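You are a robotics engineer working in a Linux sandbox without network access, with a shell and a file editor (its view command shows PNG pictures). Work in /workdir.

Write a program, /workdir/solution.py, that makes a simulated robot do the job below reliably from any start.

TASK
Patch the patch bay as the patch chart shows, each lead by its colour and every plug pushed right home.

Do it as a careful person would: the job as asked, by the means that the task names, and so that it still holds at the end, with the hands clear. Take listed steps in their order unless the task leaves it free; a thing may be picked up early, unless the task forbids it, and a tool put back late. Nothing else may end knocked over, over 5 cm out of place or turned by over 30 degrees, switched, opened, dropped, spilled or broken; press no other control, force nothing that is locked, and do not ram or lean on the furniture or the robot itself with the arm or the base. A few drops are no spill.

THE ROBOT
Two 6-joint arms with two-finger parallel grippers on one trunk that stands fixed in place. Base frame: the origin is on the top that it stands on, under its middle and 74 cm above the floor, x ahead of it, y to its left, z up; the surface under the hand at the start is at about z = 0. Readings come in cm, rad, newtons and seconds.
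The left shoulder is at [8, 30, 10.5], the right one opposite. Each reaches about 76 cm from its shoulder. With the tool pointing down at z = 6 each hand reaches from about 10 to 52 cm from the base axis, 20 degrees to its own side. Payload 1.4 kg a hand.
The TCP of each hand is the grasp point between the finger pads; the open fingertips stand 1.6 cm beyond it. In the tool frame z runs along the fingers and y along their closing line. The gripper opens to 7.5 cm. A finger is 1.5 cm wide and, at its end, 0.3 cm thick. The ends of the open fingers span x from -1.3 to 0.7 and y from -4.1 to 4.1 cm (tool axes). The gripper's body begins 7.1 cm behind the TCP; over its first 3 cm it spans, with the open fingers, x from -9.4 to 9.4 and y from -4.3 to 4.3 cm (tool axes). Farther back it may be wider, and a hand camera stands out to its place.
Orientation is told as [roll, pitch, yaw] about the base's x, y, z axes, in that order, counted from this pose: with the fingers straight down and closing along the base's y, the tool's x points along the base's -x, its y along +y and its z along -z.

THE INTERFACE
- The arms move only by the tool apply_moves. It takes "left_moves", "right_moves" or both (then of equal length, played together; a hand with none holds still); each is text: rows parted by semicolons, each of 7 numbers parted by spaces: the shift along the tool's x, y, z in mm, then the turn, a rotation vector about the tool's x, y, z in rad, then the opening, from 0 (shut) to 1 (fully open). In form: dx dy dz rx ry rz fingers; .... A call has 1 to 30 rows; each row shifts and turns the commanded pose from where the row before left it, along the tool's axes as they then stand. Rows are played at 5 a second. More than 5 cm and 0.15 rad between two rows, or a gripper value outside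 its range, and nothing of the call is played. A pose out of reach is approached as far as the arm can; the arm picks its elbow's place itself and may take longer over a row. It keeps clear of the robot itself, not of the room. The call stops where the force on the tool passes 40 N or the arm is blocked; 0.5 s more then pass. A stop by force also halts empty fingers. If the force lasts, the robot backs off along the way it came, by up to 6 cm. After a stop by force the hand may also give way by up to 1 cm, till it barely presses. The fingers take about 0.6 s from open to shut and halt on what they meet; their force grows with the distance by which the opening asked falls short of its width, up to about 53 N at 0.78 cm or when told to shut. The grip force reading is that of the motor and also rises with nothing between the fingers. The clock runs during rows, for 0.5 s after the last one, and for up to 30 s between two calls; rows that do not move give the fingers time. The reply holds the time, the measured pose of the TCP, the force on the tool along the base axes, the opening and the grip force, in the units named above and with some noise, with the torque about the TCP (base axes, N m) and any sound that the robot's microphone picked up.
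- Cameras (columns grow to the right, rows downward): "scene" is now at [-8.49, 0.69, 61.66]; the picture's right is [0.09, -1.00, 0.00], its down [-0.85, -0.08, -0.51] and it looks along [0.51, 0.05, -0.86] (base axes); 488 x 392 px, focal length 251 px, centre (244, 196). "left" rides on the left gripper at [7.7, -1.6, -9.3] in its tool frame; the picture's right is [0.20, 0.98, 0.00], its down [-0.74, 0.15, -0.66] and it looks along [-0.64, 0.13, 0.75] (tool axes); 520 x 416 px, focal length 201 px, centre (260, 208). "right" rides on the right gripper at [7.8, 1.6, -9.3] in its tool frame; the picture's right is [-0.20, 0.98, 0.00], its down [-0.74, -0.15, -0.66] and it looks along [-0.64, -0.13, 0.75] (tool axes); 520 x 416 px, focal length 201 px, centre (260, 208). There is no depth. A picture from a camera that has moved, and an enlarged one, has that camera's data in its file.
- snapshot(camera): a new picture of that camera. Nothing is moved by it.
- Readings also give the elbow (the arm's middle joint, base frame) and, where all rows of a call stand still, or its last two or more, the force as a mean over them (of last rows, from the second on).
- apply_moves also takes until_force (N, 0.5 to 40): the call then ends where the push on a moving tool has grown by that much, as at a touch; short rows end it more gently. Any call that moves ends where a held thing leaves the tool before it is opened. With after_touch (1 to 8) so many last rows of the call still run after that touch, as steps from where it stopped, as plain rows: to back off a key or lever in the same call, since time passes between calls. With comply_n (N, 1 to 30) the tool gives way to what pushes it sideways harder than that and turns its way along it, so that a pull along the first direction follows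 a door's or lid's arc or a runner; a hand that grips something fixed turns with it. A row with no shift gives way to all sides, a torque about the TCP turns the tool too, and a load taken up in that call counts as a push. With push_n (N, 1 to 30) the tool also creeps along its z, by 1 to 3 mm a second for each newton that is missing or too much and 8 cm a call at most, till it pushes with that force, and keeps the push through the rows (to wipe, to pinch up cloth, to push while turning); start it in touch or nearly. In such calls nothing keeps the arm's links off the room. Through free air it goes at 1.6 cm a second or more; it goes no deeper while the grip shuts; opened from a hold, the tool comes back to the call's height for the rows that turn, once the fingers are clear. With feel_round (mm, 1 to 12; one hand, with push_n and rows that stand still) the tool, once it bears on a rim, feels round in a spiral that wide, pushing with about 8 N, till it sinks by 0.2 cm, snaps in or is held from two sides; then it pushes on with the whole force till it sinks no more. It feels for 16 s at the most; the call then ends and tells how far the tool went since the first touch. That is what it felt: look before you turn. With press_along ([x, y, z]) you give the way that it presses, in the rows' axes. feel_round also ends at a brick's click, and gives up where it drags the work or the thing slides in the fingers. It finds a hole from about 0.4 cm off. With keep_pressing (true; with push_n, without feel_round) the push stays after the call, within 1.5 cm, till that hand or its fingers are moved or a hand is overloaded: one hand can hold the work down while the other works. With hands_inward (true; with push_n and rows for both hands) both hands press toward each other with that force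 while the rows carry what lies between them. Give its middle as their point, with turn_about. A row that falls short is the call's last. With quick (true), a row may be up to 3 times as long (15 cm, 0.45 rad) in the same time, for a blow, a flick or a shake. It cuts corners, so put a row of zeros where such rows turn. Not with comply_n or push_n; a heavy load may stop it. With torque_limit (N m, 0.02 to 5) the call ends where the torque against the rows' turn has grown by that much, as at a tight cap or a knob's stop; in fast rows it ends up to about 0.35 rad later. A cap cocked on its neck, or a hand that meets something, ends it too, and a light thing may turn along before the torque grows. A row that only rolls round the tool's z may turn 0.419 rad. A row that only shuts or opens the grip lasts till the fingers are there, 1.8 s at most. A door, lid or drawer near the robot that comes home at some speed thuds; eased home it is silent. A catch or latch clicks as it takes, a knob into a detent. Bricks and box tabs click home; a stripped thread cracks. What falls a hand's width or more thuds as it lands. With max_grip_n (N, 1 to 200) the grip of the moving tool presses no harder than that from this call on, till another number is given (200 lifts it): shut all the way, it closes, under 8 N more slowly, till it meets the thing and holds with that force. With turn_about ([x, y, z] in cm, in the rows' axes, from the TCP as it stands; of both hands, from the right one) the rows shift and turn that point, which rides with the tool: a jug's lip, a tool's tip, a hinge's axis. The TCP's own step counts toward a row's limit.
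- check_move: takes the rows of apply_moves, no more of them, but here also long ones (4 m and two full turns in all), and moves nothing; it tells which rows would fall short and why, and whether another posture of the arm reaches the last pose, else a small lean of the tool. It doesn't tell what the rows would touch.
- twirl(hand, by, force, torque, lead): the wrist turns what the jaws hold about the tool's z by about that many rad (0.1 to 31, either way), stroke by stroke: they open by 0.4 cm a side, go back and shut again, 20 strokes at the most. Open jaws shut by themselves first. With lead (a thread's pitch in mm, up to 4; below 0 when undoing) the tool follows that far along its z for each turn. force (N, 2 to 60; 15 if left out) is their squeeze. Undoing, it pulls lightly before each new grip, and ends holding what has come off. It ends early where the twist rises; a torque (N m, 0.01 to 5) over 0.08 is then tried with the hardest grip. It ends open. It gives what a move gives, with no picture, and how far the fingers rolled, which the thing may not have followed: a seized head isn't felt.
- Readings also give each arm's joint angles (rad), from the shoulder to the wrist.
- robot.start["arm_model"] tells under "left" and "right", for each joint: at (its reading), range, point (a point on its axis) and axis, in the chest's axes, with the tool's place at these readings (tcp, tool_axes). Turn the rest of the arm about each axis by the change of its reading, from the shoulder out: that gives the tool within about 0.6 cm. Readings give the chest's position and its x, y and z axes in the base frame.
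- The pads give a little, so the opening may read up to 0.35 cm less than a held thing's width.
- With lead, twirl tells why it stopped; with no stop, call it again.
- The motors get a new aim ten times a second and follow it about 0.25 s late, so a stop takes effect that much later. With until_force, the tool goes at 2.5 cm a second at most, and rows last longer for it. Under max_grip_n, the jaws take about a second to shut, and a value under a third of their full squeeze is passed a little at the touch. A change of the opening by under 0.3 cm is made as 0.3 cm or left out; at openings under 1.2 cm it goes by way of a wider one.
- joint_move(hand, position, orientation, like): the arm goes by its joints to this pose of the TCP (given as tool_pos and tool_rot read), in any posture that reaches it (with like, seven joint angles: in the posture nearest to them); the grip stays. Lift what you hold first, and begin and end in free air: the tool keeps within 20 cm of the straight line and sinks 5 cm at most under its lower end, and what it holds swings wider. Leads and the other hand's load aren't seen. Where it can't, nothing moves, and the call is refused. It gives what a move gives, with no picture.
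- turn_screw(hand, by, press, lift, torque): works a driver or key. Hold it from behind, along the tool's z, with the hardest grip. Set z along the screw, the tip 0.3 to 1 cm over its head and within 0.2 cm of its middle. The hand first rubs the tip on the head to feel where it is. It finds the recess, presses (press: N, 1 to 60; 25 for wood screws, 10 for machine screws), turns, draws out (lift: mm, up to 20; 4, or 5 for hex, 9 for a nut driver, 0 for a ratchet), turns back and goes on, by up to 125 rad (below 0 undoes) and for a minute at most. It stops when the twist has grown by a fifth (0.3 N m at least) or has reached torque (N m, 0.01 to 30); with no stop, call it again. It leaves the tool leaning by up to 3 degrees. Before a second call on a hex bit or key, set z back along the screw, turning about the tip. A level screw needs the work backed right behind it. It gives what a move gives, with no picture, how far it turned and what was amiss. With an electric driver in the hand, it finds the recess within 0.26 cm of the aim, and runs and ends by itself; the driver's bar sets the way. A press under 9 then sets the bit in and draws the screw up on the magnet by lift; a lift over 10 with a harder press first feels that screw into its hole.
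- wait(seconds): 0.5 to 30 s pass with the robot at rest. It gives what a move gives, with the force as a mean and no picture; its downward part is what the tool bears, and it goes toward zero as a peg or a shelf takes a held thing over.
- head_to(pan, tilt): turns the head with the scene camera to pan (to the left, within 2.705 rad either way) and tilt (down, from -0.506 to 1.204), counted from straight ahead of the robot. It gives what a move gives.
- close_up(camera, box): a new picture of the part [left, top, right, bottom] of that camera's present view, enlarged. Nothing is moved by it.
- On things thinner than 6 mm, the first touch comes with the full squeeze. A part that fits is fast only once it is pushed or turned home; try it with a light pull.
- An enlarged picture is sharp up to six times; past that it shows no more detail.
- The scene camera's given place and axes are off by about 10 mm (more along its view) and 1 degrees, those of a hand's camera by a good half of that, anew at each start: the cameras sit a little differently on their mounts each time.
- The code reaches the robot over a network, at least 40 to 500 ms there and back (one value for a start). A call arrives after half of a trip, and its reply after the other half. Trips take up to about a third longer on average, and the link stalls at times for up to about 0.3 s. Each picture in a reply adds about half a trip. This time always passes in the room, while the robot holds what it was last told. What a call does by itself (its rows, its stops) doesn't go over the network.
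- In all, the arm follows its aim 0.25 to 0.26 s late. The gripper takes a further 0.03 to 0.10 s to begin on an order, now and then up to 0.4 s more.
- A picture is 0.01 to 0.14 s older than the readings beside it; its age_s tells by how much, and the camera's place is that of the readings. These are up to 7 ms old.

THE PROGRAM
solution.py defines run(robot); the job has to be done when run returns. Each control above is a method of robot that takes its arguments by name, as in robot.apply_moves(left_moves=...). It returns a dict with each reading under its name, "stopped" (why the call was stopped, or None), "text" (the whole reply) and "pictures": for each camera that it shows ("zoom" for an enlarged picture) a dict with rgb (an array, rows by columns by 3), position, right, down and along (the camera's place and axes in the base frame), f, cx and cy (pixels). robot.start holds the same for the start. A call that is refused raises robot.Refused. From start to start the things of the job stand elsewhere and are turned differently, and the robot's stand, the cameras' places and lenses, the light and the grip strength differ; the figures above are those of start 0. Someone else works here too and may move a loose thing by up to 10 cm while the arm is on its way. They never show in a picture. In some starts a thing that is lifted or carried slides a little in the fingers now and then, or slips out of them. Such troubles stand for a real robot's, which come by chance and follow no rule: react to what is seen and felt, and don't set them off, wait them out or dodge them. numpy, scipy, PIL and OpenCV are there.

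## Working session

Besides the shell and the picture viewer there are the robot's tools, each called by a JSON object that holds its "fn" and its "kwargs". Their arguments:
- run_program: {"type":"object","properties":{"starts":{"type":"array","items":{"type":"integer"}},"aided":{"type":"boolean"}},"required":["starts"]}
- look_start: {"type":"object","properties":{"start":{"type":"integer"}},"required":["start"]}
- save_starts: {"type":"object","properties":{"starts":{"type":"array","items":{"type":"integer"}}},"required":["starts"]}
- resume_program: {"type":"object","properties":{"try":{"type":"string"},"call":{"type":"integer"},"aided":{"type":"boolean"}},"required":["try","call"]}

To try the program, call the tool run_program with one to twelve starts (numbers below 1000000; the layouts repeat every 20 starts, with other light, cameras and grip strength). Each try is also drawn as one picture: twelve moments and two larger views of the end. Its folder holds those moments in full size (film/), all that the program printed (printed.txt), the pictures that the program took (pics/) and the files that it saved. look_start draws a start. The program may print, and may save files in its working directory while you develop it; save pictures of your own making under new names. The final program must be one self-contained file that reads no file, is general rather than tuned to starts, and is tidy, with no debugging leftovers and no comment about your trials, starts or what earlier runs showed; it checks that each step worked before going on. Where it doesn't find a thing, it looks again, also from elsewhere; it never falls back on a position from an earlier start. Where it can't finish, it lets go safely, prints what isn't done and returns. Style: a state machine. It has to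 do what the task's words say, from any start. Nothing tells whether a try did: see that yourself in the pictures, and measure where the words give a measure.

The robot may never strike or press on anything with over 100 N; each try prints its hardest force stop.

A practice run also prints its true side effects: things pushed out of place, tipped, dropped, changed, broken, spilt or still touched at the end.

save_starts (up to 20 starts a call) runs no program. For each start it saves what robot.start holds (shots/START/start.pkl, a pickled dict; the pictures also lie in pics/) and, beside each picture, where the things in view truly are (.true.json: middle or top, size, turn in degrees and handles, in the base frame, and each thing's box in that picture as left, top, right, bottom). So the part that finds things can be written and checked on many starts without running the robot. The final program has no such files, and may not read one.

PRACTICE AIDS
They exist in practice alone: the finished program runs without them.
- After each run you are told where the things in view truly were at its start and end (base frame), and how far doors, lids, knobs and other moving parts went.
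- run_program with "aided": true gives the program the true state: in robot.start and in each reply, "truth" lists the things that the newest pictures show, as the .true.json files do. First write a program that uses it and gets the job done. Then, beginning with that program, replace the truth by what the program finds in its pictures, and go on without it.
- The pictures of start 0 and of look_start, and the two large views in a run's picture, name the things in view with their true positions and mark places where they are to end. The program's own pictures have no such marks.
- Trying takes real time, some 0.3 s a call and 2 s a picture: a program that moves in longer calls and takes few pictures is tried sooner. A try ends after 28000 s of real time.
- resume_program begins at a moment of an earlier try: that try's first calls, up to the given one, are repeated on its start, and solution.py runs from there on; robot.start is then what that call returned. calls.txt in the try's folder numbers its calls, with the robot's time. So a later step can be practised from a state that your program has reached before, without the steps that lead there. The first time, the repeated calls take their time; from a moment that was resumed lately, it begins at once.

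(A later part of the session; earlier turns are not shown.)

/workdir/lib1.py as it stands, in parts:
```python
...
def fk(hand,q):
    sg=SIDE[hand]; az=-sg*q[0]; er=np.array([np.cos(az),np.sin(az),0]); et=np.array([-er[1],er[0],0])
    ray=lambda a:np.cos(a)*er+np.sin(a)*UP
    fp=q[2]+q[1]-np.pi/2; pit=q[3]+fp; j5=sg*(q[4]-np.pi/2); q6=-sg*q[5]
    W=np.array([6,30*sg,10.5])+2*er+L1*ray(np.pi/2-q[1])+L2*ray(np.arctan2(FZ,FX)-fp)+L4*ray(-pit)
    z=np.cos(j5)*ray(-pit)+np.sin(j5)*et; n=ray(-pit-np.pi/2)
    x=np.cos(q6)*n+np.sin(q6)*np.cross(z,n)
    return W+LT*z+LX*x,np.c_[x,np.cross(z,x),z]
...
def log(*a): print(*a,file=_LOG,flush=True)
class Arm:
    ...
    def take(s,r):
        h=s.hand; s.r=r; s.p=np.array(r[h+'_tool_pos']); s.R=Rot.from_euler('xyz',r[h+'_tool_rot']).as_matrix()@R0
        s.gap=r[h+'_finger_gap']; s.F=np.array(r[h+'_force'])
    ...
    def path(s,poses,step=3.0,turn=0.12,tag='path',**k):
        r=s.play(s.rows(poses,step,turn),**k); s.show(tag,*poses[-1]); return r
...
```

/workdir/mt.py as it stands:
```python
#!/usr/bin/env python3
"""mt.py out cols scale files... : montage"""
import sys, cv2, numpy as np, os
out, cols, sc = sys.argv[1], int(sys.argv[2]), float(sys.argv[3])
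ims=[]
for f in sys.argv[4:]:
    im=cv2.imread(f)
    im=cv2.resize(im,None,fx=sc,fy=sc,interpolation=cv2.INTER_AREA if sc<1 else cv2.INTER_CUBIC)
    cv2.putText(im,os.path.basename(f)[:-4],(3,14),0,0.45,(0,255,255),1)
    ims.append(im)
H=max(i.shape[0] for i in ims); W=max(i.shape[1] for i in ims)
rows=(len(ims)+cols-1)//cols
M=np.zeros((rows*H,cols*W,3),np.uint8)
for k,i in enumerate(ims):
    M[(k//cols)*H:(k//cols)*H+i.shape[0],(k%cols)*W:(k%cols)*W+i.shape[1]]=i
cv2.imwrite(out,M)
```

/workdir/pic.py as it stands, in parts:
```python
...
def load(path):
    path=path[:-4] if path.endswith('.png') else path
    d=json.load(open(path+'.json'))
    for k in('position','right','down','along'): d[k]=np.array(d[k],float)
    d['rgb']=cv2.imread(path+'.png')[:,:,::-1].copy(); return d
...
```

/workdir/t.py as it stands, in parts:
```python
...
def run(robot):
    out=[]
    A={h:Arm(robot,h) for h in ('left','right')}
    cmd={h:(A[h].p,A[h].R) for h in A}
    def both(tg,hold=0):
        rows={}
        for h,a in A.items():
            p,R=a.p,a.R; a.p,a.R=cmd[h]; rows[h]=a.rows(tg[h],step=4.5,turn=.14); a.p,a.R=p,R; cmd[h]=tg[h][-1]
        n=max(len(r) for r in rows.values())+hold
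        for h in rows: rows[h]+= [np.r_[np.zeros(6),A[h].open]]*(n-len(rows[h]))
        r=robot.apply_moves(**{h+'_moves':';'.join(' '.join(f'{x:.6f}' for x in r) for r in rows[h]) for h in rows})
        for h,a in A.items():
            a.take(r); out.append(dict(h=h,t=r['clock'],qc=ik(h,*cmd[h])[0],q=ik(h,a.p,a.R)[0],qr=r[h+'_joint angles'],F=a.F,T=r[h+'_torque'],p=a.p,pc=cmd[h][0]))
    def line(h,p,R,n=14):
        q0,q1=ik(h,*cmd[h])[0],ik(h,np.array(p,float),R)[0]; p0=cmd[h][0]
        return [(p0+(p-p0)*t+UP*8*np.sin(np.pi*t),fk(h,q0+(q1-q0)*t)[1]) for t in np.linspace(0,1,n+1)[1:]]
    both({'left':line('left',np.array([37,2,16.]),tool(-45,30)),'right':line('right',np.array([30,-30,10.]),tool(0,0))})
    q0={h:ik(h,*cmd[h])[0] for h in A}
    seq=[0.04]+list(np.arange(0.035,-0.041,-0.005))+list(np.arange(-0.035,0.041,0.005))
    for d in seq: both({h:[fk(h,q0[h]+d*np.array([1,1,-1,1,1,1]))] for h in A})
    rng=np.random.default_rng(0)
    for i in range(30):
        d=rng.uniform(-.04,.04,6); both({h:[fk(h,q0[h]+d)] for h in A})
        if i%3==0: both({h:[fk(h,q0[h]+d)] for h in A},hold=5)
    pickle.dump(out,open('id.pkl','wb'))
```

```bash
cd /workdir; cat > v/id.py <<'EOF'
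import pickle,numpy as np,sys,glob
np.set_printoptions(precision=1,suppress=True,linewidth=200)
for f in sorted(glob.glob('runs/024*/id.pkl')):
    o=pickle.load(open(f,'rb'))
    for h in ('left','right'):
        d=[x for x in o if x['h']==h]; print(f,h)
        if 'start0' in f and h=='left':
            for i,x in enumerate(d[:60]): print(i,round(x['t'],1),(x['qc']-d[0]['qc'])*1e3,'e',(x['qc']-x['q'])*1e3,'dq',(x['q']-d[max(i-1,0)]['q'])*1e3)
        e=np.array([x['qc']-x['q'] for x in d[1:34]])*1e3; print(e.min(0),e.max(0))
EOF
python3 v/id.py
```

```text
runs/024_start0/id.pkl left
0 1.2 [0. 0. 0. 0. 0. 0.] e [ 547.8 -124.6  242.7 -556.8  -18.   -68. ] dq [0. 0. 0. 0. 0. 0.]
1 2.0 [ 40.  40. -40.  40.  40.  40.] e [ 549.3  -89.7  223.3 -544.6    8.4  -66.3] dq [ 38.4   5.1 -20.6  27.8  13.5  38.3]
2 2.9 [ 35.  35. -35.  35.  35.  35.] e [ 545.5  -97.   231.3 -552.2    4.6  -71.1] dq [-1.2  2.3 -3.   2.6 -1.1 -0.2]
3 3.7 [ 30.  30. -30.  30.  30.  30.] e [ 542.5 -101.6  235.8 -556.2   -0.4  -74.1] dq [-2.  -0.4  0.5 -1.1 -0.1 -2. ]
4 4.6 [ 25.  25. -25.  25.  25.  25.] e [ 541.1 -104.7  239.1 -560.2   -3.4  -79.5] dq [-3.6 -1.9  1.7 -0.9 -1.9  0.4]
5 5.4 [ 20.  20. -20.  20.  20.  20.] e [ 541.4 -109.1  242.6 -559.3   -8.5  -82.2] dq [-5.2 -0.6  1.5 -5.9  0.1 -2.3]
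6 6.3 [ 15.  15. -15.  15.  15.  15.] e [ 539.7 -114.6  248.3 -564.5  -13.9  -78.9] dq [-3.3  0.5 -0.7  0.2  0.4 -8.3]
7 7.1 [ 10.  10. -10.  10.  10.  10.] e [ 543.2 -119.3  252.9 -569.3  -16.6  -80.4] dq [-8.5 -0.3  0.4 -0.2 -2.3 -3.5]
8 8.0 [ 5.  5. -5.  5.  5.  5.] e [ 542.1 -124.9  260.3 -569.1  -21.3  -78.5] dq [-3.9  0.6 -2.4 -5.2 -0.3 -6.9]
9 8.8 [ 0.  0.  0. -0.  0. -0.] e [ 540.1 -129.   263.1 -573.   -27.9  -78.6] dq [-3.  -1.   2.2 -1.1  1.6 -5. ]
10 9.7 [-5. -5.  5. -5. -5. -5.] e [ 544.9 -125.2  262.8 -572.3  -25.1  -71.9] dq [ -9.8  -8.8   5.3  -5.6  -7.8 -11.7]
11 10.5 [-10. -10.  10. -10. -10. -10.] e [ 542.  -129.4  266.3 -576.7  -29.9  -74.7] dq [-2.1 -0.7  1.5 -0.7 -0.2 -2.1]
12 11.4 [-15. -15.  15. -15. -15. -15.] e [ 544.7 -127.8  268.1 -578.1  -27.9  -69.1] dq [ -7.7  -6.6   3.2  -3.6  -7.  -10.6]
13 12.4 [-20. -20.  20. -20. -20. -20.] e [ 541.8 -127.2  268.7 -577.3  -35.   -74. ] dq [-2.1 -5.7  4.4 -5.7  2.  -0.1]
14 13.2 [-25. -25.  25. -25. -25. -25.] e [ 541.  -131.2  273.4 -580.2  -38.9  -68.8] dq [ -4.2  -0.9   0.3  -2.2  -1.1 -10.2]
15 14.2 [-30. -30.  30. -30. -30. -30.] e [ 543.1 -130.2  277.9 -583.7  -38.7  -72.7] dq [-7.1 -6.1  0.5 -1.4 -5.2 -1.1]
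16 15.0 [-35. -35.  35. -35. -35. -35.] e [ 541.  -129.9  276.4 -582.7  -44.6  -68.9] dq [-2.9 -5.3  6.5 -6.   0.9 -8.8]
17 15.8 [-40. -40.  40. -40. -40. -40.] e [ 545.1 -133.3  282.4 -583.6  -42.2  -63.9] dq [ -9.1  -1.6  -0.9  -4.1  -7.4 -10. ]
18 16.7 [-35. -35.  35. -35. -35. -35.] e [ 547.7 -127.9  276.5 -579.   -37.5  -61.2] dq [ 2.4 -0.3  0.9  0.4  0.3  2.3]
19 17.5 [-30. -30.  30. -30. -30. -30.] e [ 549.2 -122.5  269.4 -576.4  -34.5  -55.8] dq [ 3.6 -0.5  2.   2.4  2.  -0.4]
20 18.4 [-25. -25.  25. -25. -25. -25.] e [ 552.4 -116.8  265.2 -572.8  -27.7  -52.5] dq [ 1.7 -0.6 -0.7  1.4 -1.8  1.7]
21 19.2 [-20. -20.  20. -20. -20. -20.] e [ 552.1 -111.5  258.9 -566.6  -23.9  -56.8] dq [ 5.3 -0.3  1.3 -1.2  1.2  9.3]
22 20.1 [-15. -15.  15. -15. -15. -15.] e [ 549.3 -108.   255.3 -566.4  -21.3  -54.6] dq [ 7.8  1.5 -1.4  4.8  2.4  2.8]
23 20.9 [-10. -10.  10. -10. -10. -10.] e [ 550.3 -108.7  254.8 -566.   -17.1  -56.5] dq [ 4.   5.7 -4.5  4.7  0.8  6.9]
24 21.8 [-5. -5.  5. -5. -5. -5.] e [ 551.5 -103.5  249.9 -561.2  -12.8  -57.3] dq [ 3.8 -0.2 -0.1  0.2  0.7  5.8]
25 22.6 [ 0.  0.  0. -0.  0. -0.] e [ 551.8  -99.6  244.5 -557.6   -6.5  -59. ] dq [ 4.7  1.1  0.4  1.4 -1.3  6.7]
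26 23.5 [ 5.  5. -5.  5.  5.  5.] e [ 550.7  -99.2  240.3 -557.8   -9.1  -61. ] dq [ 6.   4.6 -0.7  5.2  7.6  7. ]
27 24.4 [ 10.  10. -10.  10.  10.  10.] e [ 551.9 -101.4  243.1 -560.2   -4.7  -62.8] dq [ 3.9  7.3 -7.8  7.4  0.5  6.8]
28 25.2 [ 15.  15. -15.  15.  15.  15.] e [ 549.8 -100.7  240.1 -560.1   -6.8  -60.9] dq [ 7.1  4.3 -2.1  4.9  7.1  3.1]
29 26.1 [ 20.  20. -20.  20.  20.  20.] e [ 550.4 -101.8  238.7 -557.4   -1.4  -65.2] dq [ 4.4  6.1 -3.5  2.3 -0.4  9.4]
30 26.9 [ 25.  25. -25.  25.  25.  25.] e [ 551.3  -94.8  229.8 -548.6    3.2  -64.4] dq [ 4.2 -2.   3.9 -3.9  0.4  4.1]
31 27.7 [ 30.  30. -30.  30.  30.  30.] e [ 549.1  -95.8  226.5 -548.6    1.4  -60.6] dq [ 7.2  6.  -1.7  5.   6.7  1.2]
32 28.6 [ 35.  35. -35.  35.  35.  35.] e [ 552.9  -97.5  229.1 -549.4    8.3  -60.8] dq [ 1.2  6.7 -7.6  5.8 -1.8  5.2]
33 29.4 [ 40.  40. -40.  40.  40.  40.] e [ 548.6  -97.4  224.6 -547.3    5.8  -68. ] dq [ 9.3  5.  -0.5  2.9  7.4 12.3]
34 30.4 [ 11.  -18.4 -36.7 -38.7  25.1  33. ] e [ 546.  -155.   308.8 -590.9  -13.7  -72.8] dq [-26.4  -0.9 -81.  -35.1   4.6  -2.3]
35 32.3 [ 11.  -18.4 -36.7 -38.7  25.1  33. ] e [ 546.4 -156.3  312.  -592.7  -13.6  -72.4] dq [-0.4  1.3 -3.1  1.8 -0.1 -0.4]
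36 33.4 [  8.5  18.4   3.5  34.8  25.3 -39.8] e [ 543.4 -108.7  234.5 -549.9  -14.6  -74.7] dq [  0.6 -10.9 117.7  30.7   1.2 -70.5]
37 34.3 [ 28.6 -37.3  18.4 -25.9  29.1   3.3] e [ 547.5 -157.5  293.1 -595.5  -10.5  -65.5] dq [ 16.   -6.8 -43.7 -15.1  -0.3  33.9]
38 35.1 [-16.   -6.2 -37.7 -30.1  13.6  11.8] e [ 545.9 -132.   288.3 -589.4  -25.2  -57.9] dq [-43.    5.5 -51.3 -10.2  -0.8   0.8]
39 37.0 [-16.   -6.2 -37.7 -30.1  13.6  11.8] e [ 545.2 -133.9  289.7 -588.9  -27.3  -58.5] dq [ 0.7  1.9 -1.4 -0.4  2.1  0.7]
40 38.1 [ 9.2 -9.3 39.8 38.5 14.8 12. ] e [ 546.7 -115.3  249.4 -566.1  -17.3  -66.3] dq [ 23.8 -21.6 117.8  45.7  -8.8   8. ]
41 38.9 [ 15.1  -8.9 -29.2  17.7   2.  -15.2] e [ 549.4 -132.9  296.4 -584.7  -20.9  -76.5] dq [   3.1   18.  -116.    -2.1   -9.2  -17. ]
42 39.9 [ -1.1  31.2  34.7 -11.4   5.7 -14.3] e [ 538.9  -75.3  185.2 -547.3  -19.1  -75.9] dq [ -5.7 -17.6 175.1 -66.5   1.9   0.4]
43 41.7 [ -1.1  31.2  34.7 -11.4   5.7 -14.3] e [ 538.6  -74.8  184.3 -546.8  -19.1  -76.3] dq [ 0.3 -0.4  1.  -0.6  0.   0.3]
44 42.5 [  7.5 -13.   -8.7  31.2 -21.8   9.9] e [ 546.4 -121.6  271.3 -566.1  -20.   -67.9] dq [   0.9    2.7 -130.5   62.   -26.6   15.8]
45 43.4 [-33.3  26.6  23.  -20.9  30.1 -35.3] e [ 544.   -77.6  200.4 -551.7  -21.5  -71.9] dq [-38.4  -4.5 102.6 -66.5  53.4 -41.2]
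46 44.2 [-13.1 -28.   -4.   23.7 -21.5 -35.8] e [ 548.7 -133.9  283.8 -573.4  -31.4  -69.9] dq [  15.5    1.7 -110.4   66.2  -41.8   -2.5]
47 46.0 [-13.1 -28.   -4.   23.7 -21.5 -35.8] e [ 548.7 -134.6  285.7 -574.5  -31.4  -69.9] dq [-0.   0.7 -1.8  1.1 -0.  -0. ]
48 46.9 [ -7.6 -24.1 -32.7   6.4 -16.1  13.8] e [ 550.7 -145.7  313.7 -592.8  -27.1  -59.4] dq [  3.5  15.  -56.7   1.    1.2  39.2]
49 47.8 [-24.   35.4 -10.8 -31.6  10.3  34.2] e [ 540.4  -85.1  214.7 -552.6  -24.4  -55. ] dq [ -6.1  -1.2 120.9 -78.1  23.7  15.9]
50 48.6 [-4.8 36.4 -0.  -6.   9.6 39.6] e [ 554.6  -84.8  204.  -541.6  -18.   -54.6] dq [ 5.   0.7 21.5 14.6 -7.1  5.1]
51 50.5 [-4.8 36.4 -0.  -6.   9.6 39.6] e [ 554.6  -84.3  202.9 -541.   -18.   -54.7] dq [ 0.  -0.5  1.1 -0.6  0.   0. ]
52 51.3 [35.9 -3.2 20.6 -0.2  2.3 22.9] e [ 550.1 -118.9  231.6 -554.5   -7.9  -69.6] dq [ 45.2  -4.9  -8.1  19.2 -17.4  -1.8]
53 52.2 [ -6.8  18.8  16.9  34.6 -30.8  18.3] e [ 542.7  -93.5  218.8 -539.4  -20.9  -73.9] dq [-35.3  -3.5   9.   19.7 -20.1  -0.3]
54 53.0 [ 34.2  37.4 -38.8  29.1  38.5  36.6] e [ 551.1  -94.2  229.5 -548.7    3.4  -69.2] dq [ 32.7  19.4 -66.4   3.9  45.   13.5]
55 54.8 [ 34.2  37.4 -38.8  29.1  38.5  36.6] e [ 550.5  -92.7  227.6 -546.3    3.2  -69.7] dq [ 0.5 -1.5  1.9 -2.4  0.2  0.5]
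56 55.7 [-28.1  37.8  31.2  25.8  -1.6 -21.4] e [ 542.3  -71.6  172.7 -536.2  -30.   -76.8] dq [-54.1 -20.8 124.9 -13.4  -6.8 -50.9]
57 56.8 [ 24.2  33.9 -18.7   3.1  -4.6  34.5] e [ 550.   -85.8  216.5 -552.4  -18.2  -65.3] dq [ 44.6  10.3 -93.7  -6.5 -14.8  44.4]
58 57.6 [-36.8  18.6   9.1 -37.7  17.5 -38.7] e [ 544.5 -102.1  228.7 -567.2  -28.4  -71.3] dq [-55.5   0.9  15.6 -26.   32.3 -67.3]
59 59.4 [-36.8  18.6   9.1 -37.7  17.5 -38.7] e [ 544.8 -101.6  228.  -567.   -28.4  -71. ] dq [-0.2 -0.5  0.7 -0.2 -0.  -0.2]
[ 539.7 -133.3  223.3 -583.7  -44.6  -82.2] [ 552.9  -89.7  282.4 -544.6    8.4  -52.5]
runs/024_start0/id.pkl right
[   6.3 -327.7  546.3 -276.4   31.     1.3] [  34.3 -292.9  602.7 -237.6   53.    36.1]
runs/024_start7/id.pkl left
[ 537.8 -134.3  222.6 -588.4  -48.9  -80.6] [ 554.   -91.8  279.6 -549.8    8.2  -54.5]
runs/024_start7/id.pkl right
[   7.6 -327.   544.3 -276.4   33.    -2.7] [  35.6 -291.9  600.3 -237.9   61.5   34.3]
```

```bash
cd /workdir; python3 - <<'EOF'
s=open('t.py').read()
s=s.replace("UP*8*np.sin(np.pi*t)","UP*(3 if h=='left' else 0)*np.sin(np.pi*t)")
s=s.replace("        for h,a in A.items():\n            a.take(r);","        if 'reach' in r['text'] or r['stopped']: log(r['text'])\n        for h,a in A.items():\n            a.take(r);")
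s=s.replace("[37,2,16.]","[37,2,14.]").replace("[30,-30,10.]","[32,-30,8.]")
open('t.py','w').write(s)
EOF
cat lib1.py ex.py t.py > solution.py; sed -i 's/024/025/' v/id.py
```

```text
(no output)
```

{"fn": "run_program", "kwargs": {"starts": [0], "aided": true}}

```text
start 0: the program ran to its end; ended at 76 s after 74 calls; force stops 0; side effects: none; picture: runs/025_start0/film.png
truly, at the start (base frame, cm): red lead middle [45.4, 23.0, 0.3]; red plug middle [35.0, 24.9, 0.7], turned -80.0 degrees; red plug middle [35.7, 20.6, 0.7], turned -80.0 degrees; blue lead middle [33.9, 16.0, 0.3]; blue plug middle [24.6, 23.0, 0.7], turned -116.0 degrees; blue plug middle [22.7, 19.1, 0.7], turned -116.0 degrees; yellow lead middle [27.5, -20.2, 0.3]; yellow plug middle [16.5, -16.4, 0.7], turned -98.0 degrees; yellow plug middle [15.9, -20.7, 0.7], turned -98.0 degrees; green lead middle [40.2, -30.8, 0.3]; green plug middle [29.1, -27.3, 0.7], turned -97.0 degrees; green plug middle [28.6, -31.6, 0.7], turned -97.0 degrees; white lead middle [43.0, 34.5, 0.3]; white plug middle [33.2, 40.7, 0.7], turned -111.0 degrees; white plug middle [31.6, 36.6, 0.7], turned -111.0 degrees; tailpiece middle [43.1, -39.0, 0.7], turned -90.0 degrees
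truly, at the end (base frame, cm): red lead middle [45.4, 23.0, 0.3]; red plug middle [35.0, 24.9, 0.7], turned -80.0 degrees; red plug middle [35.7, 20.6, 0.7], turned -80.0 degrees; blue lead middle [33.9, 16.0, 0.3]; blue plug middle [24.6, 23.0, 0.7], turned -116.0 degrees; blue plug middle [22.7, 19.1, 0.7], turned -116.0 degrees; yellow lead middle [27.5, -20.2, 0.3]; yellow plug middle [16.5, -16.4, 0.7], turned -98.0 degrees; yellow plug middle [15.9, -20.7, 0.7], turned -98.0 degrees; green lead middle [40.2, -30.8, 0.3]; green plug middle [29.1, -27.3, 0.7], turned -97.0 degrees; green plug middle [28.6, -31.6, 0.7], turned -97.0 degrees; white lead middle [43.0, 34.5, 0.3]; white plug middle [33.2, 40.7, 0.7], turned -111.0 degrees; white plug middle [31.6, 36.6, 0.7], turned -111.0 degrees; patch bay middle [34.7, 0.1, 3.0], turned -91.0 degrees
```

```bash
cd /workdir; head -c 1500 runs/025*/log.txt; python3 v/id.py
```

```text
runs/025_start0/id.pkl left
0 3.4 [0. 0. 0. 0. 0. 0.] e [  4.3   7.1  10.8 -12.2  -5.4 -11.5] dq [0. 0. 0. 0. 0. 0.]
1 4.2 [ 40.  40. -40.  40.  40.  40.] e [  4.5   6.7 -13.9   8.4   7.9   6.7] dq [ 39.8  40.3 -15.3  19.4  26.7  21.8]
2 5.1 [ 35.  35. -35.  35.  35.  35.] e [ 0.1  1.4 -7.7  2.5  3.2  2.1] dq [-0.6  0.3 -1.2  0.9 -0.3 -0.5]
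3 6.0 [ 30.  30. -30.  30.  30.  30.] e [-0.8 -2.7 -3.2  3.1  0.4 -2.8] dq [-4.2 -0.9  0.5 -5.6 -2.2 -0.1]
4 6.9 [ 25.  25. -25.  25.  25.  25.] e [-5.2 -7.5  1.9 -2.2 -4.4 -7.3] dq [-0.6 -0.2 -0.1  0.3 -0.3 -0.5]
5 7.7 [ 20.  20. -20.  20.  20.  20.] e [ -4.5 -11.    4.6  -2.3  -6.7  -3.7] dq [-5.7 -1.5  2.4 -4.9 -2.7 -8.5]
6 8.8 [ 15.  15. -15.  15.  15.  15.] e [-4.3 -8.6 -3.5  2.3 -9.  -6. ] dq [-5.2 -7.4 13.  -9.6 -2.6 -2.8]
7 9.6 [ 10.  10. -10.  10.  10.  10.] e [ -6.4 -14.2   1.7  -4.3 -12.8  -8.5] dq [-2.8  0.6 -0.2  1.6 -1.3 -2.5]
8 10.4 [ 5.  5. -5.  5.  5.  5.] e [ -4.9 -18.8   9.9 -12.  -12.6  -7.7] dq [-6.5 -0.4 -3.2  2.7 -5.1 -5.7]
9 11.3 [ 0.  0. -0.  0.  0.  0.] e [ -4.6 -20.   12.1 -14.3  -8.9  -8.1] dq [-5.4 -3.7  2.7 -2.7 -8.7 -4.6]
10 12.1 [-5. -5.  5. -5. -5. -5.] e [ -2.  -15.3   7.3  -9.6  -4.2 -11.1] dq [-7.6 -9.8  9.9 -9.7 -9.7 -2. ]
11 13.0 [-10. -10.  10. -10. -10. -10.] e [ -5.5 -11.5   3.9  -6.1  -9.1 -11.6] dq [-1.5 -8.8  8.4 -8.6 -0.1 -4.5]
12 13.8 [-15. -15.  15. -15. -15. -15.] e [ -2.9 -12.5   2.7  -5.2  -6.6  -9.2] dq [-7.7 -3.9  6.2 -5.8 -7.5 -7.4]
13 14.8 [-20. -20.  20. -20. -20. -20.] e [ -3.3 -18.1   9.2 -11.3  -9.3 -10.2] dq [-4.5  0.5 -1.5  1.1 -2.3 -3.9]
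14 15.6 [-25. -25.  25. -25. -25. -25.] e [ -6.1 -13.3   5.5  -7.5 -12.6 -10.2] dq [-2.3 -9.8  8.7 -8.8 -1.8 -5. ]
15 16.4 [-30. -30.  30. -30. -30. -30.] e [ -3.  -16.5   9.2 -11.6  -9.4  -8.3] dq [-8.  -1.8  1.2 -0.9 -8.2 -6.8]
16 17.4 [-35. -35.  35. -35. -35. -35.] e [ -3.1 -19.3  13.8 -15.8  -7.7 -10.9] dq [-5.  -2.2  0.5 -0.8 -6.7 -2.4]
17 18.2 [-40. -40.  40. -40. -40. -40.] e [ -6.9 -15.2   8.9  -9.  -14.2 -13.7] dq [ -1.2  -9.1   9.9 -11.9   1.5  -2.2]
18 19.1 [-35. -35.  35. -35. -35. -35.] e [ -2.3 -10.1   3.8  -3.9  -9.4  -9. ] dq [ 0.4 -0.1  0.1 -0.   0.2  0.3]
19 19.9 [-30. -30.  30. -30. -30. -30.] e [ 1.8 -5.  -4.1  3.7 -2.3 -3.9] dq [ 0.9 -0.1  2.9 -2.6 -2.1 -0.1]
20 20.7 [-25. -25.  25. -25. -25. -25.] e [ 3.9 -0.8 -7.4  6.   1.   0.4] dq [ 2.9  0.9 -1.7  2.8  1.6  0.7]
21 21.6 [-20. -20.  20. -20. -20. -20.] e [  6.8   4.6 -12.2  10.2   7.    5.3] dq [ 2.1 -0.5 -0.2  0.8 -0.9  0.1]
22 22.4 [-15. -15.  15. -15. -15. -15.] e [  5.7   9.1 -17.5  13.2   9.2  11.2] dq [ 6.   0.5  0.3  2.   2.7 -1. ]
23 23.2 [-10. -10.  10. -10. -10. -10.] e [  4.6  13.  -18.6  13.1   5.8   9.4] dq [ 6.2  1.1 -3.8  5.1  8.4  6.9]
24 24.1 [-5. -5.  5. -5. -5. -5.] e [  7.6  14.1 -18.2  13.5  12.1  10.2] dq [ 2.   3.9 -5.4  4.6 -1.2  4.2]
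25 24.9 [ 0.  0. -0.  0.  0.  0.] e [ 6.   5.2 -6.3  4.  10.5  9.1] dq [  6.5  13.9 -16.9  14.5   6.6   6.1]
26 25.8 [ 5.  5. -5.  5.  5.  5.] e [  6.5  11.2 -14.6  11.4  13.2  10.2] dq [ 4.5 -1.1  3.3 -2.4  2.3  3.9]
27 26.6 [ 10.  10. -10.  10.  10.  10.] e [  4.4   9.5 -14.3   9.3   8.2  12.8] dq [ 7.1  6.8 -5.4  7.1 10.   2.4]
28 27.4 [ 15.  15. -15.  15.  15.  15.] e [  4.9  11.  -15.2  10.9   7.9  10.5] dq [ 4.4  3.5 -4.1  3.4  5.3  7.3]
29 28.3 [ 20.  20. -20.  20.  20.  20.] e [  5.9  15.5 -19.9  16.3  10.9  12. ] dq [ 4.   0.5 -0.3 -0.3  2.   3.5]
30 29.1 [ 25.  25. -25.  25.  25.  25.] e [  6.1   9.8 -10.9   6.   12.6  12.1] dq [  4.9  10.7 -14.   15.3   3.3   4.9]
31 30.0 [ 30.  30. -30.  30.  30.  30.] e [  4.9  12.8 -15.2  10.4  13.6  11.8] dq [ 6.1  2.  -0.7  0.6  4.   5.3]
32 30.8 [ 35.  35. -35.  35.  35.  35.] e [  4.2  12.4 -18.5  12.3   7.6  13.6] dq [ 5.7  5.4 -1.7  3.1 11.   3.2]
33 31.6 [ 40.  40. -40.  40.  40.  40.] e [  5.   13.4 -19.4  14.3   9.6  13.2] dq [ 4.2  4.  -4.   3.   3.   5.4]
34 32.5 [ 11.  -18.4 -36.7 -38.7  25.1  33. ] e [ -4.  -18.8  -9.4 -10.4   0.    4.3] dq [-20.1 -26.1  -6.8 -54.   -5.4   1.9]
35 34.4 [ 11.  -18.4 -36.7 -38.7  25.1  33. ] e [ -3.6 -17.2  -6.9  -9.5  -1.6   4.6] dq [-0.4 -1.6 -2.4 -1.   1.7 -0.3]
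36 35.4 [  8.5  18.4   3.5  34.8  25.3 -39.8] e [-2.9 15.7  2.7 13.  -1.7 -9. ] dq [ -3.1   3.9  30.5  51.1   0.3 -59.3]
37 36.2 [ 28.6 -37.3  18.4 -25.9  29.1   3.3] e [  5.6 -17.8   3.6  -5.9   1.6   4.8] dq [ 11.6 -22.2  14.  -41.9   0.5  29.3]
38 37.0 [-16.   -6.2 -37.7 -30.1  13.6  11.8] e [ -4.3   9.5 -11.4  -4.7  -4.3  12.5] dq [-34.7   3.8 -41.2  -5.2  -9.6   0.8]
39 38.9 [-16.   -6.2 -37.7 -30.1  13.6  11.8] e [ -4.1  11.  -13.2  -2.3  -5.1  12.6] dq [-0.2 -1.5  1.8 -2.4  0.8 -0.1]
40 39.9 [ 9.2 -9.3 39.8 38.5 14.8 12. ] e [ 5.1  6.6  7.9  9.6 -4.9  6.6] dq [16.   1.3 56.4 56.5  1.   6.2]
41 40.8 [ 15.1  -8.9 -29.2  17.7   2.  -15.2] e [ 3.9  7.1 -9.9 -7.6 -6.7 -3.9] dq [  7.1  -0.1 -51.2  -3.5 -11.  -16.7]
42 41.6 [ -1.1  31.2  34.7 -11.4   5.7 -14.3] e [-8.  11.5  6.5 -6.5 -5.5 -3.6] dq [ -4.3  35.7  47.5 -30.2   2.5   0.6]
43 43.5 [ -1.1  31.2  34.7 -11.4   5.7 -14.3] e [-8.  12.   5.4 -5.9 -5.5 -3.5] dq [-0.  -0.5  1.1 -0.5 -0.  -0. ]
44 44.3 [  7.5 -13.   -8.7  31.2 -21.8   9.9] e [  0.  -24.4  -8.1  -0.4  -5.8   9.3] dq [  0.6  -7.7 -29.8  37.  -27.2  11.2]
45 45.1 [-33.3  26.6  23.  -20.9  30.1 -35.3] e [-1.2 12.2 12.3 -8.8 12.9 -5.5] dq [-39.6   3.   11.2 -43.6  33.3 -30.3]
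46 46.0 [-13.1 -28.   -4.   23.7 -21.5 -35.8] e [  6.  -20.  -13.8   1.9  -6.5  -5.6] dq [ 13.  -22.4  -0.8  33.8 -32.3  -0.4]
47 47.8 [-13.1 -28.   -4.   23.7 -21.5 -35.8] e [  5.7 -18.4 -15.6   4.2  -7.   -6.8] dq [ 0.2 -1.6  1.8 -2.3  0.4  1.2]
48 48.7 [ -7.6 -24.1 -32.7   6.4 -16.1  13.8] e [  4.7  -7.5 -10.7  -6.3  -2.1   2.7] dq [  6.5  -7.1 -33.6  -6.8   0.6  40.1]
49 49.5 [-24.   35.4 -10.8 -31.6  10.3  34.2] e [-3.3 15.7  4.7 -5.9 10.   8.2] dq [ -8.5  36.2   6.5 -38.4  14.3  14.9]
50 50.4 [-4.8 36.4 -0.  -6.   9.6 39.6] e [ 8.6 12.1  2.   7.9  8.5 10.3] dq [ 7.3  4.6 13.5 11.8  0.8  3.4]
51 52.2 [-4.8 36.4 -0.  -6.   9.6 39.6] e [ 8.3 12.4  0.8  8.8  9.3 11.7] dq [ 0.3 -0.3  1.2 -0.8 -0.8 -1.5]
52 53.0 [35.9 -3.2 20.6 -0.2  2.3 22.9] e [  3.6 -20.5  11.1   4.4  -1.5  -3.4] dq [45.4 -6.6 10.4 10.2  3.5 -1.6]
53 53.9 [ -6.8  18.8  16.9  34.6 -30.8  18.3] e [-5.9 -0.1  1.7  8.3 -5.2 -2.8] dq [-33.2   1.5   5.6  30.8 -29.5  -5.2]
54 54.7 [ 34.2  37.4 -38.8  29.1  38.5  36.6] e [  6.9  11.4 -10.2   2.7  10.2   7.7] dq [ 28.3   7.2 -43.8   0.2  54.    7.8]
55 56.5 [ 34.2  37.4 -38.8  29.1  38.5  36.6] e [ 4.6  9.9 -9.8  3.9  9.1  5.7] dq [ 2.3  1.5 -0.4 -1.2  1.1  2. ]
56 57.4 [-28.1  37.8  31.2  25.8  -1.6 -21.4] e [-0.4  6.  10.  -2.  -0.4 -1.8] dq [-57.3   4.3  50.2   2.5 -30.6 -50.5]
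57 58.2 [ 24.2  33.9 -18.7   3.1  -4.6  34.5] e [  4.9   4.5 -19.3  -6.2  -5.7   4.9] dq [ 46.9  -2.4 -20.6 -18.5   2.3  49.1]
58 59.1 [-36.8  18.6   9.1 -37.7  17.5 -38.7] e [-4.4 -8.4  0.8 -4.5  3.3 -7.4] dq [-51.6  -2.4   7.8 -42.5  13.2 -60.9]
59 60.9 [-36.8  18.6   9.1 -37.7  17.5 -38.7] e [-3.3 -9.  -0.1 -4.3  5.8 -8.2] dq [-1.1  0.6  0.9 -0.2 -2.4  0.8]
[ -6.9 -20.  -19.9 -15.8 -14.2 -13.7] [ 7.6 15.5 13.8 16.3 13.6 13.6]
runs/025_start0/id.pkl right
[ -6.8 -15.7 -18.6 -10.7 -12.5 -11.2] [10.1 19.2 11.8 11.1 11.2 15.1]
```

```bash
cd /workdir; cat > v/id2.py <<'EOF'
import pickle,numpy as np,sys,glob
sys.path.insert(0,'.')
from lib1 import *
np.set_printoptions(precision=1,suppress=True,linewidth=200)
o=pickle.load(open('runs/025_start0/id.pkl','rb'))
for h in ('left','right'):
    d=[x for x in o if x['h']==h]
    print(h,d[0]['q'],d[0]['qr'])
    for i,x in enumerate(d[:34]):
        j=max(i-1,0); qr=np.delete(np.array(x['qr']),2); qp=np.delete(np.array(d[j]['qr']),2)
        q=x['q']; p,R=fk(h,q); J=np.array([np.r_[(fk(h,q+1e-5*e)[0]-p)/1e-3,Rot.from_matrix(fk(h,q+1e-5*e)[1]@R.T).as_rotvec()/1e-5] for e in np.eye(6)])
        tau=J@np.r_[x['F'],x['T']]
        print(i,'dqr',(qr-qp)*1e3,'dpc',(x['pc']-d[j]['pc'])*10,'dp',(x['p']-d[j]['p'])*10,'tau',np.round(tau*100).astype(int))
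EOF
python3 v/id2.py
```

```text
left [ 0.7  0.2  1.5  0.9  1.5 -0. ] [0.724, 0.237, 0.0, 1.52, 0.857, 1.546, -0.037]
0 dqr [0. 0. 0. 0. 0. 0.] dpc [0. 0. 0.] dp [0. 0. 0.] tau [ -41  -98 -127  -56   17    2]
1 dqr [ 40.  41. -14.  17.  30.  21.] dpc [-7.4 -9.3 -5.9] dp [ -8.7  -9.8 -12.5] tau [-25  75 158 105   7  -7]
2 dqr [-1.  0.  0.  0. -2.  0.] dpc [0.9 1.1 0.7] dp [0.2 0.1 0.2] tau [-40  91 165 102  11  -6]
3 dqr [-4.  0. -2. -5. -1.  0.] dpc [0.9 1.1 0.7] dp [1.8 0.2 0.6] tau [ 54  33 121  89 -18   5]
4 dqr [ 0. -2.  0.  0.  0. -1.] dpc [0.9 1.2 0.7] dp [0.1 0.2 0.1] tau [ 43  79  97  45 -18  14]
5 dqr [-5.  0.  2. -2. -4. -7.] dpc [0.9 1.2 0.7] dp [2.  1.3 0.2] tau [  77 -101 -287 -213  -21    5]
6 dqr [-7. -7. 12. -8. -3. -6.] dpc [0.9 1.2 0.7] dp [ 0.6  2.  -0.6] tau [  57  -66 -311 -249  -18   13]
7 dqr [-2.  0.  0.  0.  0. -1.] dpc [0.9 1.2 0.7] dp [ 0.5  1.  -0.3] tau [  41   -2 -114 -104  -13   13]
8 dqr [-7. -2.  2.  0. -6. -4.] dpc [0.9 1.2 0.7] dp [1.5 1.5 1. ] tau [  18  -74 -242 -183   -4   10]
9 dqr [-5. -3.  0. -2. -7. -5.] dpc [0.9 1.2 0.7] dp [0.6 0.8 0.8] tau [  34  -77 -204 -143  -11   11]
10 dqr [ -7.  -9.  11.  -9. -12.  -4.] dpc [0.9 1.2 0.7] dp [0.9 1.4 1.4] tau [ 52  14 -64 -69 -19  12]
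11 dqr [ -2. -11.   8. -10.   0.  -3.] dpc [0.9 1.2 0.7] dp [0.4 0.7 1.4] tau [  28  -53 -161 -116  -12   11]
12 dqr [-8. -1.  4. -4. -7. -7.] dpc [0.9 1.2 0.7] dp [1.4 1.8 0. ] tau [  54  -94 -218 -146  -18    9]
13 dqr [-4.  0.  0.  0. -2. -5.] dpc [0.9 1.2 0.7] dp [1.2 1.2 0.2] tau [  55  -39 -201 -163  -16   14]
14 dqr [ -3. -11.   9.  -8.  -3.  -6.] dpc [0.9 1.2 0.7] dp [0.4 0.8 1.7] tau [  12  -42 -171 -132   -3    5]
15 dqr [-7. -2.  1. -2. -7. -5.] dpc [0.9 1.2 0.7] dp [1.4 1.8 0.4] tau [  18  -32 -112  -85   -4    6]
16 dqr [-6. -1.  0.  0. -7. -3.] dpc [0.9 1.2 0.7] dp [0.7 0.8 0.8] tau [  14  -26 -135 -106   -1    7]
17 dqr [ -1.  -9.   9. -11.   0.  -4.] dpc [0.8 1.2 0.8] dp [0.7 0.5 1.3] tau [  24  -77 -183 -121   -8    6]
18 dqr [0. 0. 0. 0. 2. 0.] dpc [-0.8 -1.2 -0.8] dp [-0.1 -0.1  0. ] tau [   8  -34 -119  -88   -1    4]
19 dqr [ 1.  0.  2. -1. -4.  0.] dpc [-0.9 -1.2 -0.7] dp [-0.5 -0.5 -0.7] tau [ -2  31   7 -14   6  -2]
20 dqr [4. 0. 0. 1. 2. 2.] dpc [-0.9 -1.2 -0.7] dp [-0.8 -0.6  0. ] tau [ -6  41 118  85   2  -6]
21 dqr [2. 0. 0. 0. 0. 0.] dpc [-0.9 -1.2 -0.7] dp [-0.8 -0.7  0.2] tau [-9 74 60 10  4 -6]
22 dqr [ 7.  0. -2.  4.  3.  0.] dpc [-0.9 -1.2 -0.7] dp [-1.7 -1.2 -0.5] tau [-27  51 126  88  11  -3]
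23 dqr [5. 0. 0. 2. 7. 5.] dpc [-0.9 -1.2 -0.7] dp [-1.2 -0.9  0.4] tau [-18  70 174 119   5  -7]
24 dqr [ 2.  5. -7.  7.  0.  5.] dpc [-0.9 -1.2 -0.7] dp [-0.6 -1.1 -0.1] tau [-12  60 170 121   2  -5]
25 dqr [  7.  12. -16.  12.   6.   6.] dpc [-0.9 -1.2 -0.7] dp [-0.6 -2.  -1.1] tau [-35 102 228 150  12  -8]
26 dqr [3. 2. 2. 0. 1. 3.] dpc [-0.9 -1.2 -0.7] dp [-1.3 -1.1 -0.5] tau [-18  35 134 102   5  -8]
27 dqr [ 9.  5. -3.  3. 14.  4.] dpc [-0.9 -1.2 -0.7] dp [-1.1 -0.9 -1.5] tau [ -9  76 215 154   1  -8]
28 dqr [ 3.  4. -7.  7.  2.  7.] dpc [-0.9 -1.2 -0.7] dp [-0.7 -1.1 -0.3] tau [-69   6  23  21  25 -18]
29 dqr [4. 0. 0. 0. 2. 3.] dpc [-0.9 -1.2 -0.7] dp [-0.9 -1.2 -0.1] tau [-36   9  39  35  15 -17]
30 dqr [  5.  10. -13.  14.   3.   5.] dpc [-0.9 -1.2 -0.7] dp [-1.2 -1.2 -0.8] tau [-20   6  15  10   9 -13]
31 dqr [7. 2. 0. 0. 7. 6.] dpc [-0.9 -1.2 -0.7] dp [-1.4 -1.6 -0.6] tau [-46  80 159 104  18 -13]
32 dqr [ 5.  5. -1.  4. 11.  3.] dpc [-0.9 -1.1 -0.7] dp [-0.6 -0.4 -1.8] tau [-29 133 334 234   8 -11]
33 dqr [ 4.  6. -7.  5.  2.  5.] dpc [-0.9 -1.1 -0.7] dp [-0.8 -1.3 -0.5] tau [-43  79 145  85  12 -19]
right [0.  0.2 1.8 1.2 1.6 0. ] [0.005, 0.155, 0.0, 1.845, 1.159, 1.567, 0.005]
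0 dqr [0. 0. 0. 0. 0. 0.] dpc [0. 0. 0.] dp [0. 0. 0.] tau [  32  -29 -142  -94  -23    7]
1 dqr [28.  2. -7. 19. 40. 28.] dpc [0.9 5.5 0.4] dp [-2.5  2.4  2.1] tau [-27  52 179 110  14  -9]
2 dqr [ 0.  7. -5.  2.  0. -2.] dpc [-0.1 -0.7 -0.1] dp [ 0.8 -0.6 -0.3] tau [ -1  41 134  81  -2   0]
3 dqr [-3.  0.  0.  0. -3.  0.] dpc [-0.1 -0.7 -0. ] dp [ 0.  -0.1  0. ] tau [ -2  56 127  61  -4   7]
4 dqr [-4.  0.  0. -4. -4. -3.] dpc [-0.1 -0.7 -0. ] dp [ 0.7 -0.4 -0.5] tau [12 14 17  7 -3  7]
5 dqr [-3.  0.  0. -1. -3. -2.] dpc [-0.1 -0.7 -0. ] dp [ 0.2 -0.4  0. ] tau [ 10 -13 -37 -14  -4   8]
6 dqr [-4. -2.  3. -9. -4. -3.] dpc [-0.1 -0.7 -0. ] dp [ 1.  -0.8 -0.6] tau [  12  -29 -148 -103   -4    6]
7 dqr [-2.  0.  2. -2.  0. -2.] dpc [-0.1 -0.7 -0. ] dp [ 0.2 -0.5 -0.4] tau [  14  -48 -150  -88   -6    7]
8 dqr [ -8.  -8.   9.  -5. -10. -16.] dpc [-0.1 -0.7 -0. ] dp [-1.1 -0.7 -0.1] tau [  -5  -42 -122  -66    5    1]
9 dqr [-4. -6.  3. -4. -3. -2.] dpc [-0.1 -0.7 -0. ] dp [ 0.2 -0.8  0.2] tau [  25  -22 -112  -73  -14    5]
10 dqr [-3. -5.  4. -5. -4. -3.] dpc [-0.1 -0.7 -0. ] dp [-0.2 -0.7  0.1] tau [  37  -34 -131  -81  -18    9]
11 dqr [-5. -3.  8. -7. -3. -3.] dpc [-0.1 -0.7 -0. ] dp [ 0.  -0.5 -0.6] tau [  29  -32 -153 -101  -17    5]
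12 dqr [ -9.  -4.   4.  -5. -13.  -7.] dpc [-0.1 -0.7 -0. ] dp [-0.1 -0.9 -0.2] tau [   7  -45 -157  -96   -5    6]
13 dqr [-5. -5.  3. -4. -3. -4.] dpc [-0.1 -0.7 -0. ] dp [-0.1 -0.5  0.1] tau [ -13  -41 -138  -83   12    5]
14 dqr [-6. -5.  7. -7. -5. -9.] dpc [-0.1 -0.7 -0. ] dp [ 0.2 -1.  -0.1] tau [  52  -60 -244 -160  -33   12]
15 dqr [-3. -6.  4. -3. -4. -5.] dpc [-0.1 -0.7 -0. ] dp [ 0.2 -0.7  0.3] tau [  27  -27 -149 -104  -18   11]
16 dqr [-5. -5.  3. -3. -3. -2.] dpc [-0.1 -0.7 -0. ] dp [-0.4 -0.7  0.2] tau [   8  -14 -112  -84    0    3]
17 dqr [-6. -3.  4. -4. -4. -3.] dpc [-0.1 -0.7 -0. ] dp [ 0.  -0.8  0.2] tau [   0  -21 -132  -94   -1    9]
18 dqr [ 0.  0.  1. -3.  0.  0.] dpc [0.1 0.7 0. ] dp [ 0.1  0.1 -0.7] tau [  31  -23 -142 -101  -17    9]
19 dqr [2. 0. 0. 1. 0. 0.] dpc [0.1 0.7 0. ] dp [-0.2  0.3  0.1] tau [-6 -1  9  5  9 -4]
20 dqr [2. 0. 0. 0. 0. 0.] dpc [0.1 0.7 0. ] dp [0.1 0.3 0.1] tau [ 10  18   5 -13  -1  -7]
21 dqr [ 3.  0. -1.  6.  5.  3.] dpc [0.1 0.7 0. ] dp [-1.4  0.2  0.2] tau [-13  25 103  63  10  -7]
22 dqr [ 9.  1. -2.  5.  6.  7.] dpc [0.1 0.7 0. ] dp [-0.3  2.1  0.4] tau [-17  42 147  85  12 -11]
23 dqr [ 5.  7. -5.  3.  3.  2.] dpc [0.1 0.7 0. ] dp [ 0.8  0.4 -0.3] tau [-19  52 161  91   8  -3]
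24 dqr [ 4.  2. -4.  5.  4. 11.] dpc [0.1 0.7 0. ] dp [-0.3  0.8  0.6] tau [ -7  41 130  76   6  -9]
25 dqr [ 3.  7. -8.  6.  5.  3.] dpc [0.1 0.7 0. ] dp [ 0.7  0.4 -0.1] tau [-26  58 176  96  16 -14]
26 dqr [ 4.  5. -4.  3.  5.  4.] dpc [0.1 0.7 0. ] dp [ 0.   0.2 -0.3] tau [-19  86 255 144   6  -6]
27 dqr [ 5.  4. -3.  4.  5.  3.] dpc [0.1 0.7 0. ] dp [ 0.2  0.7 -0.1] tau [  5   8 101  82  -3  -8]
28 dqr [ 5.  3. -6.  8.  4.  5.] dpc [0.1 0.7 0. ] dp [-0.6  0.9  0.7] tau [-41  69 217 124  27 -16]
29 dqr [ 7.  7. -7.  4.  5.  4.] dpc [0.1 0.7 0. ] dp [ 0.6  1.1 -0.1] tau [-21  33 165 116  14 -14]
30 dqr [4. 4. 0. 3. 2. 1.] dpc [0.1 0.7 0. ] dp [-0.5  0.4 -0.2] tau [-19  36 114  64  12  -8]
31 dqr [ 7.  7. -8.  6. 10. 14.] dpc [0.1 0.7 0. ] dp [0.7 1.  0.1] tau [-21  49 191 122   9  -5]
32 dqr [ 3.  2. -4.  5.  2.  6.] dpc [0.1 0.7 0. ] dp [-0.1  0.8  0.1] tau [-21  34 139  90  11  -5]
33 dqr [ 4.  7. -3.  5.  5.  1.] dpc [0.1 0.7 0.1] dp [-0.3  0.1 -0.3] tau [-30  70 250 156  10  -6]
```

```bash
cd /workdir; python3 mt.py v/a.png 4 0.95 $(for s in 0 1 4; do for k in 004_scene 005_zoom 006_zoom 007_zoom; do echo runs/010_start$s/pics/$k.png; done; done)
```

```text
(no output)
```

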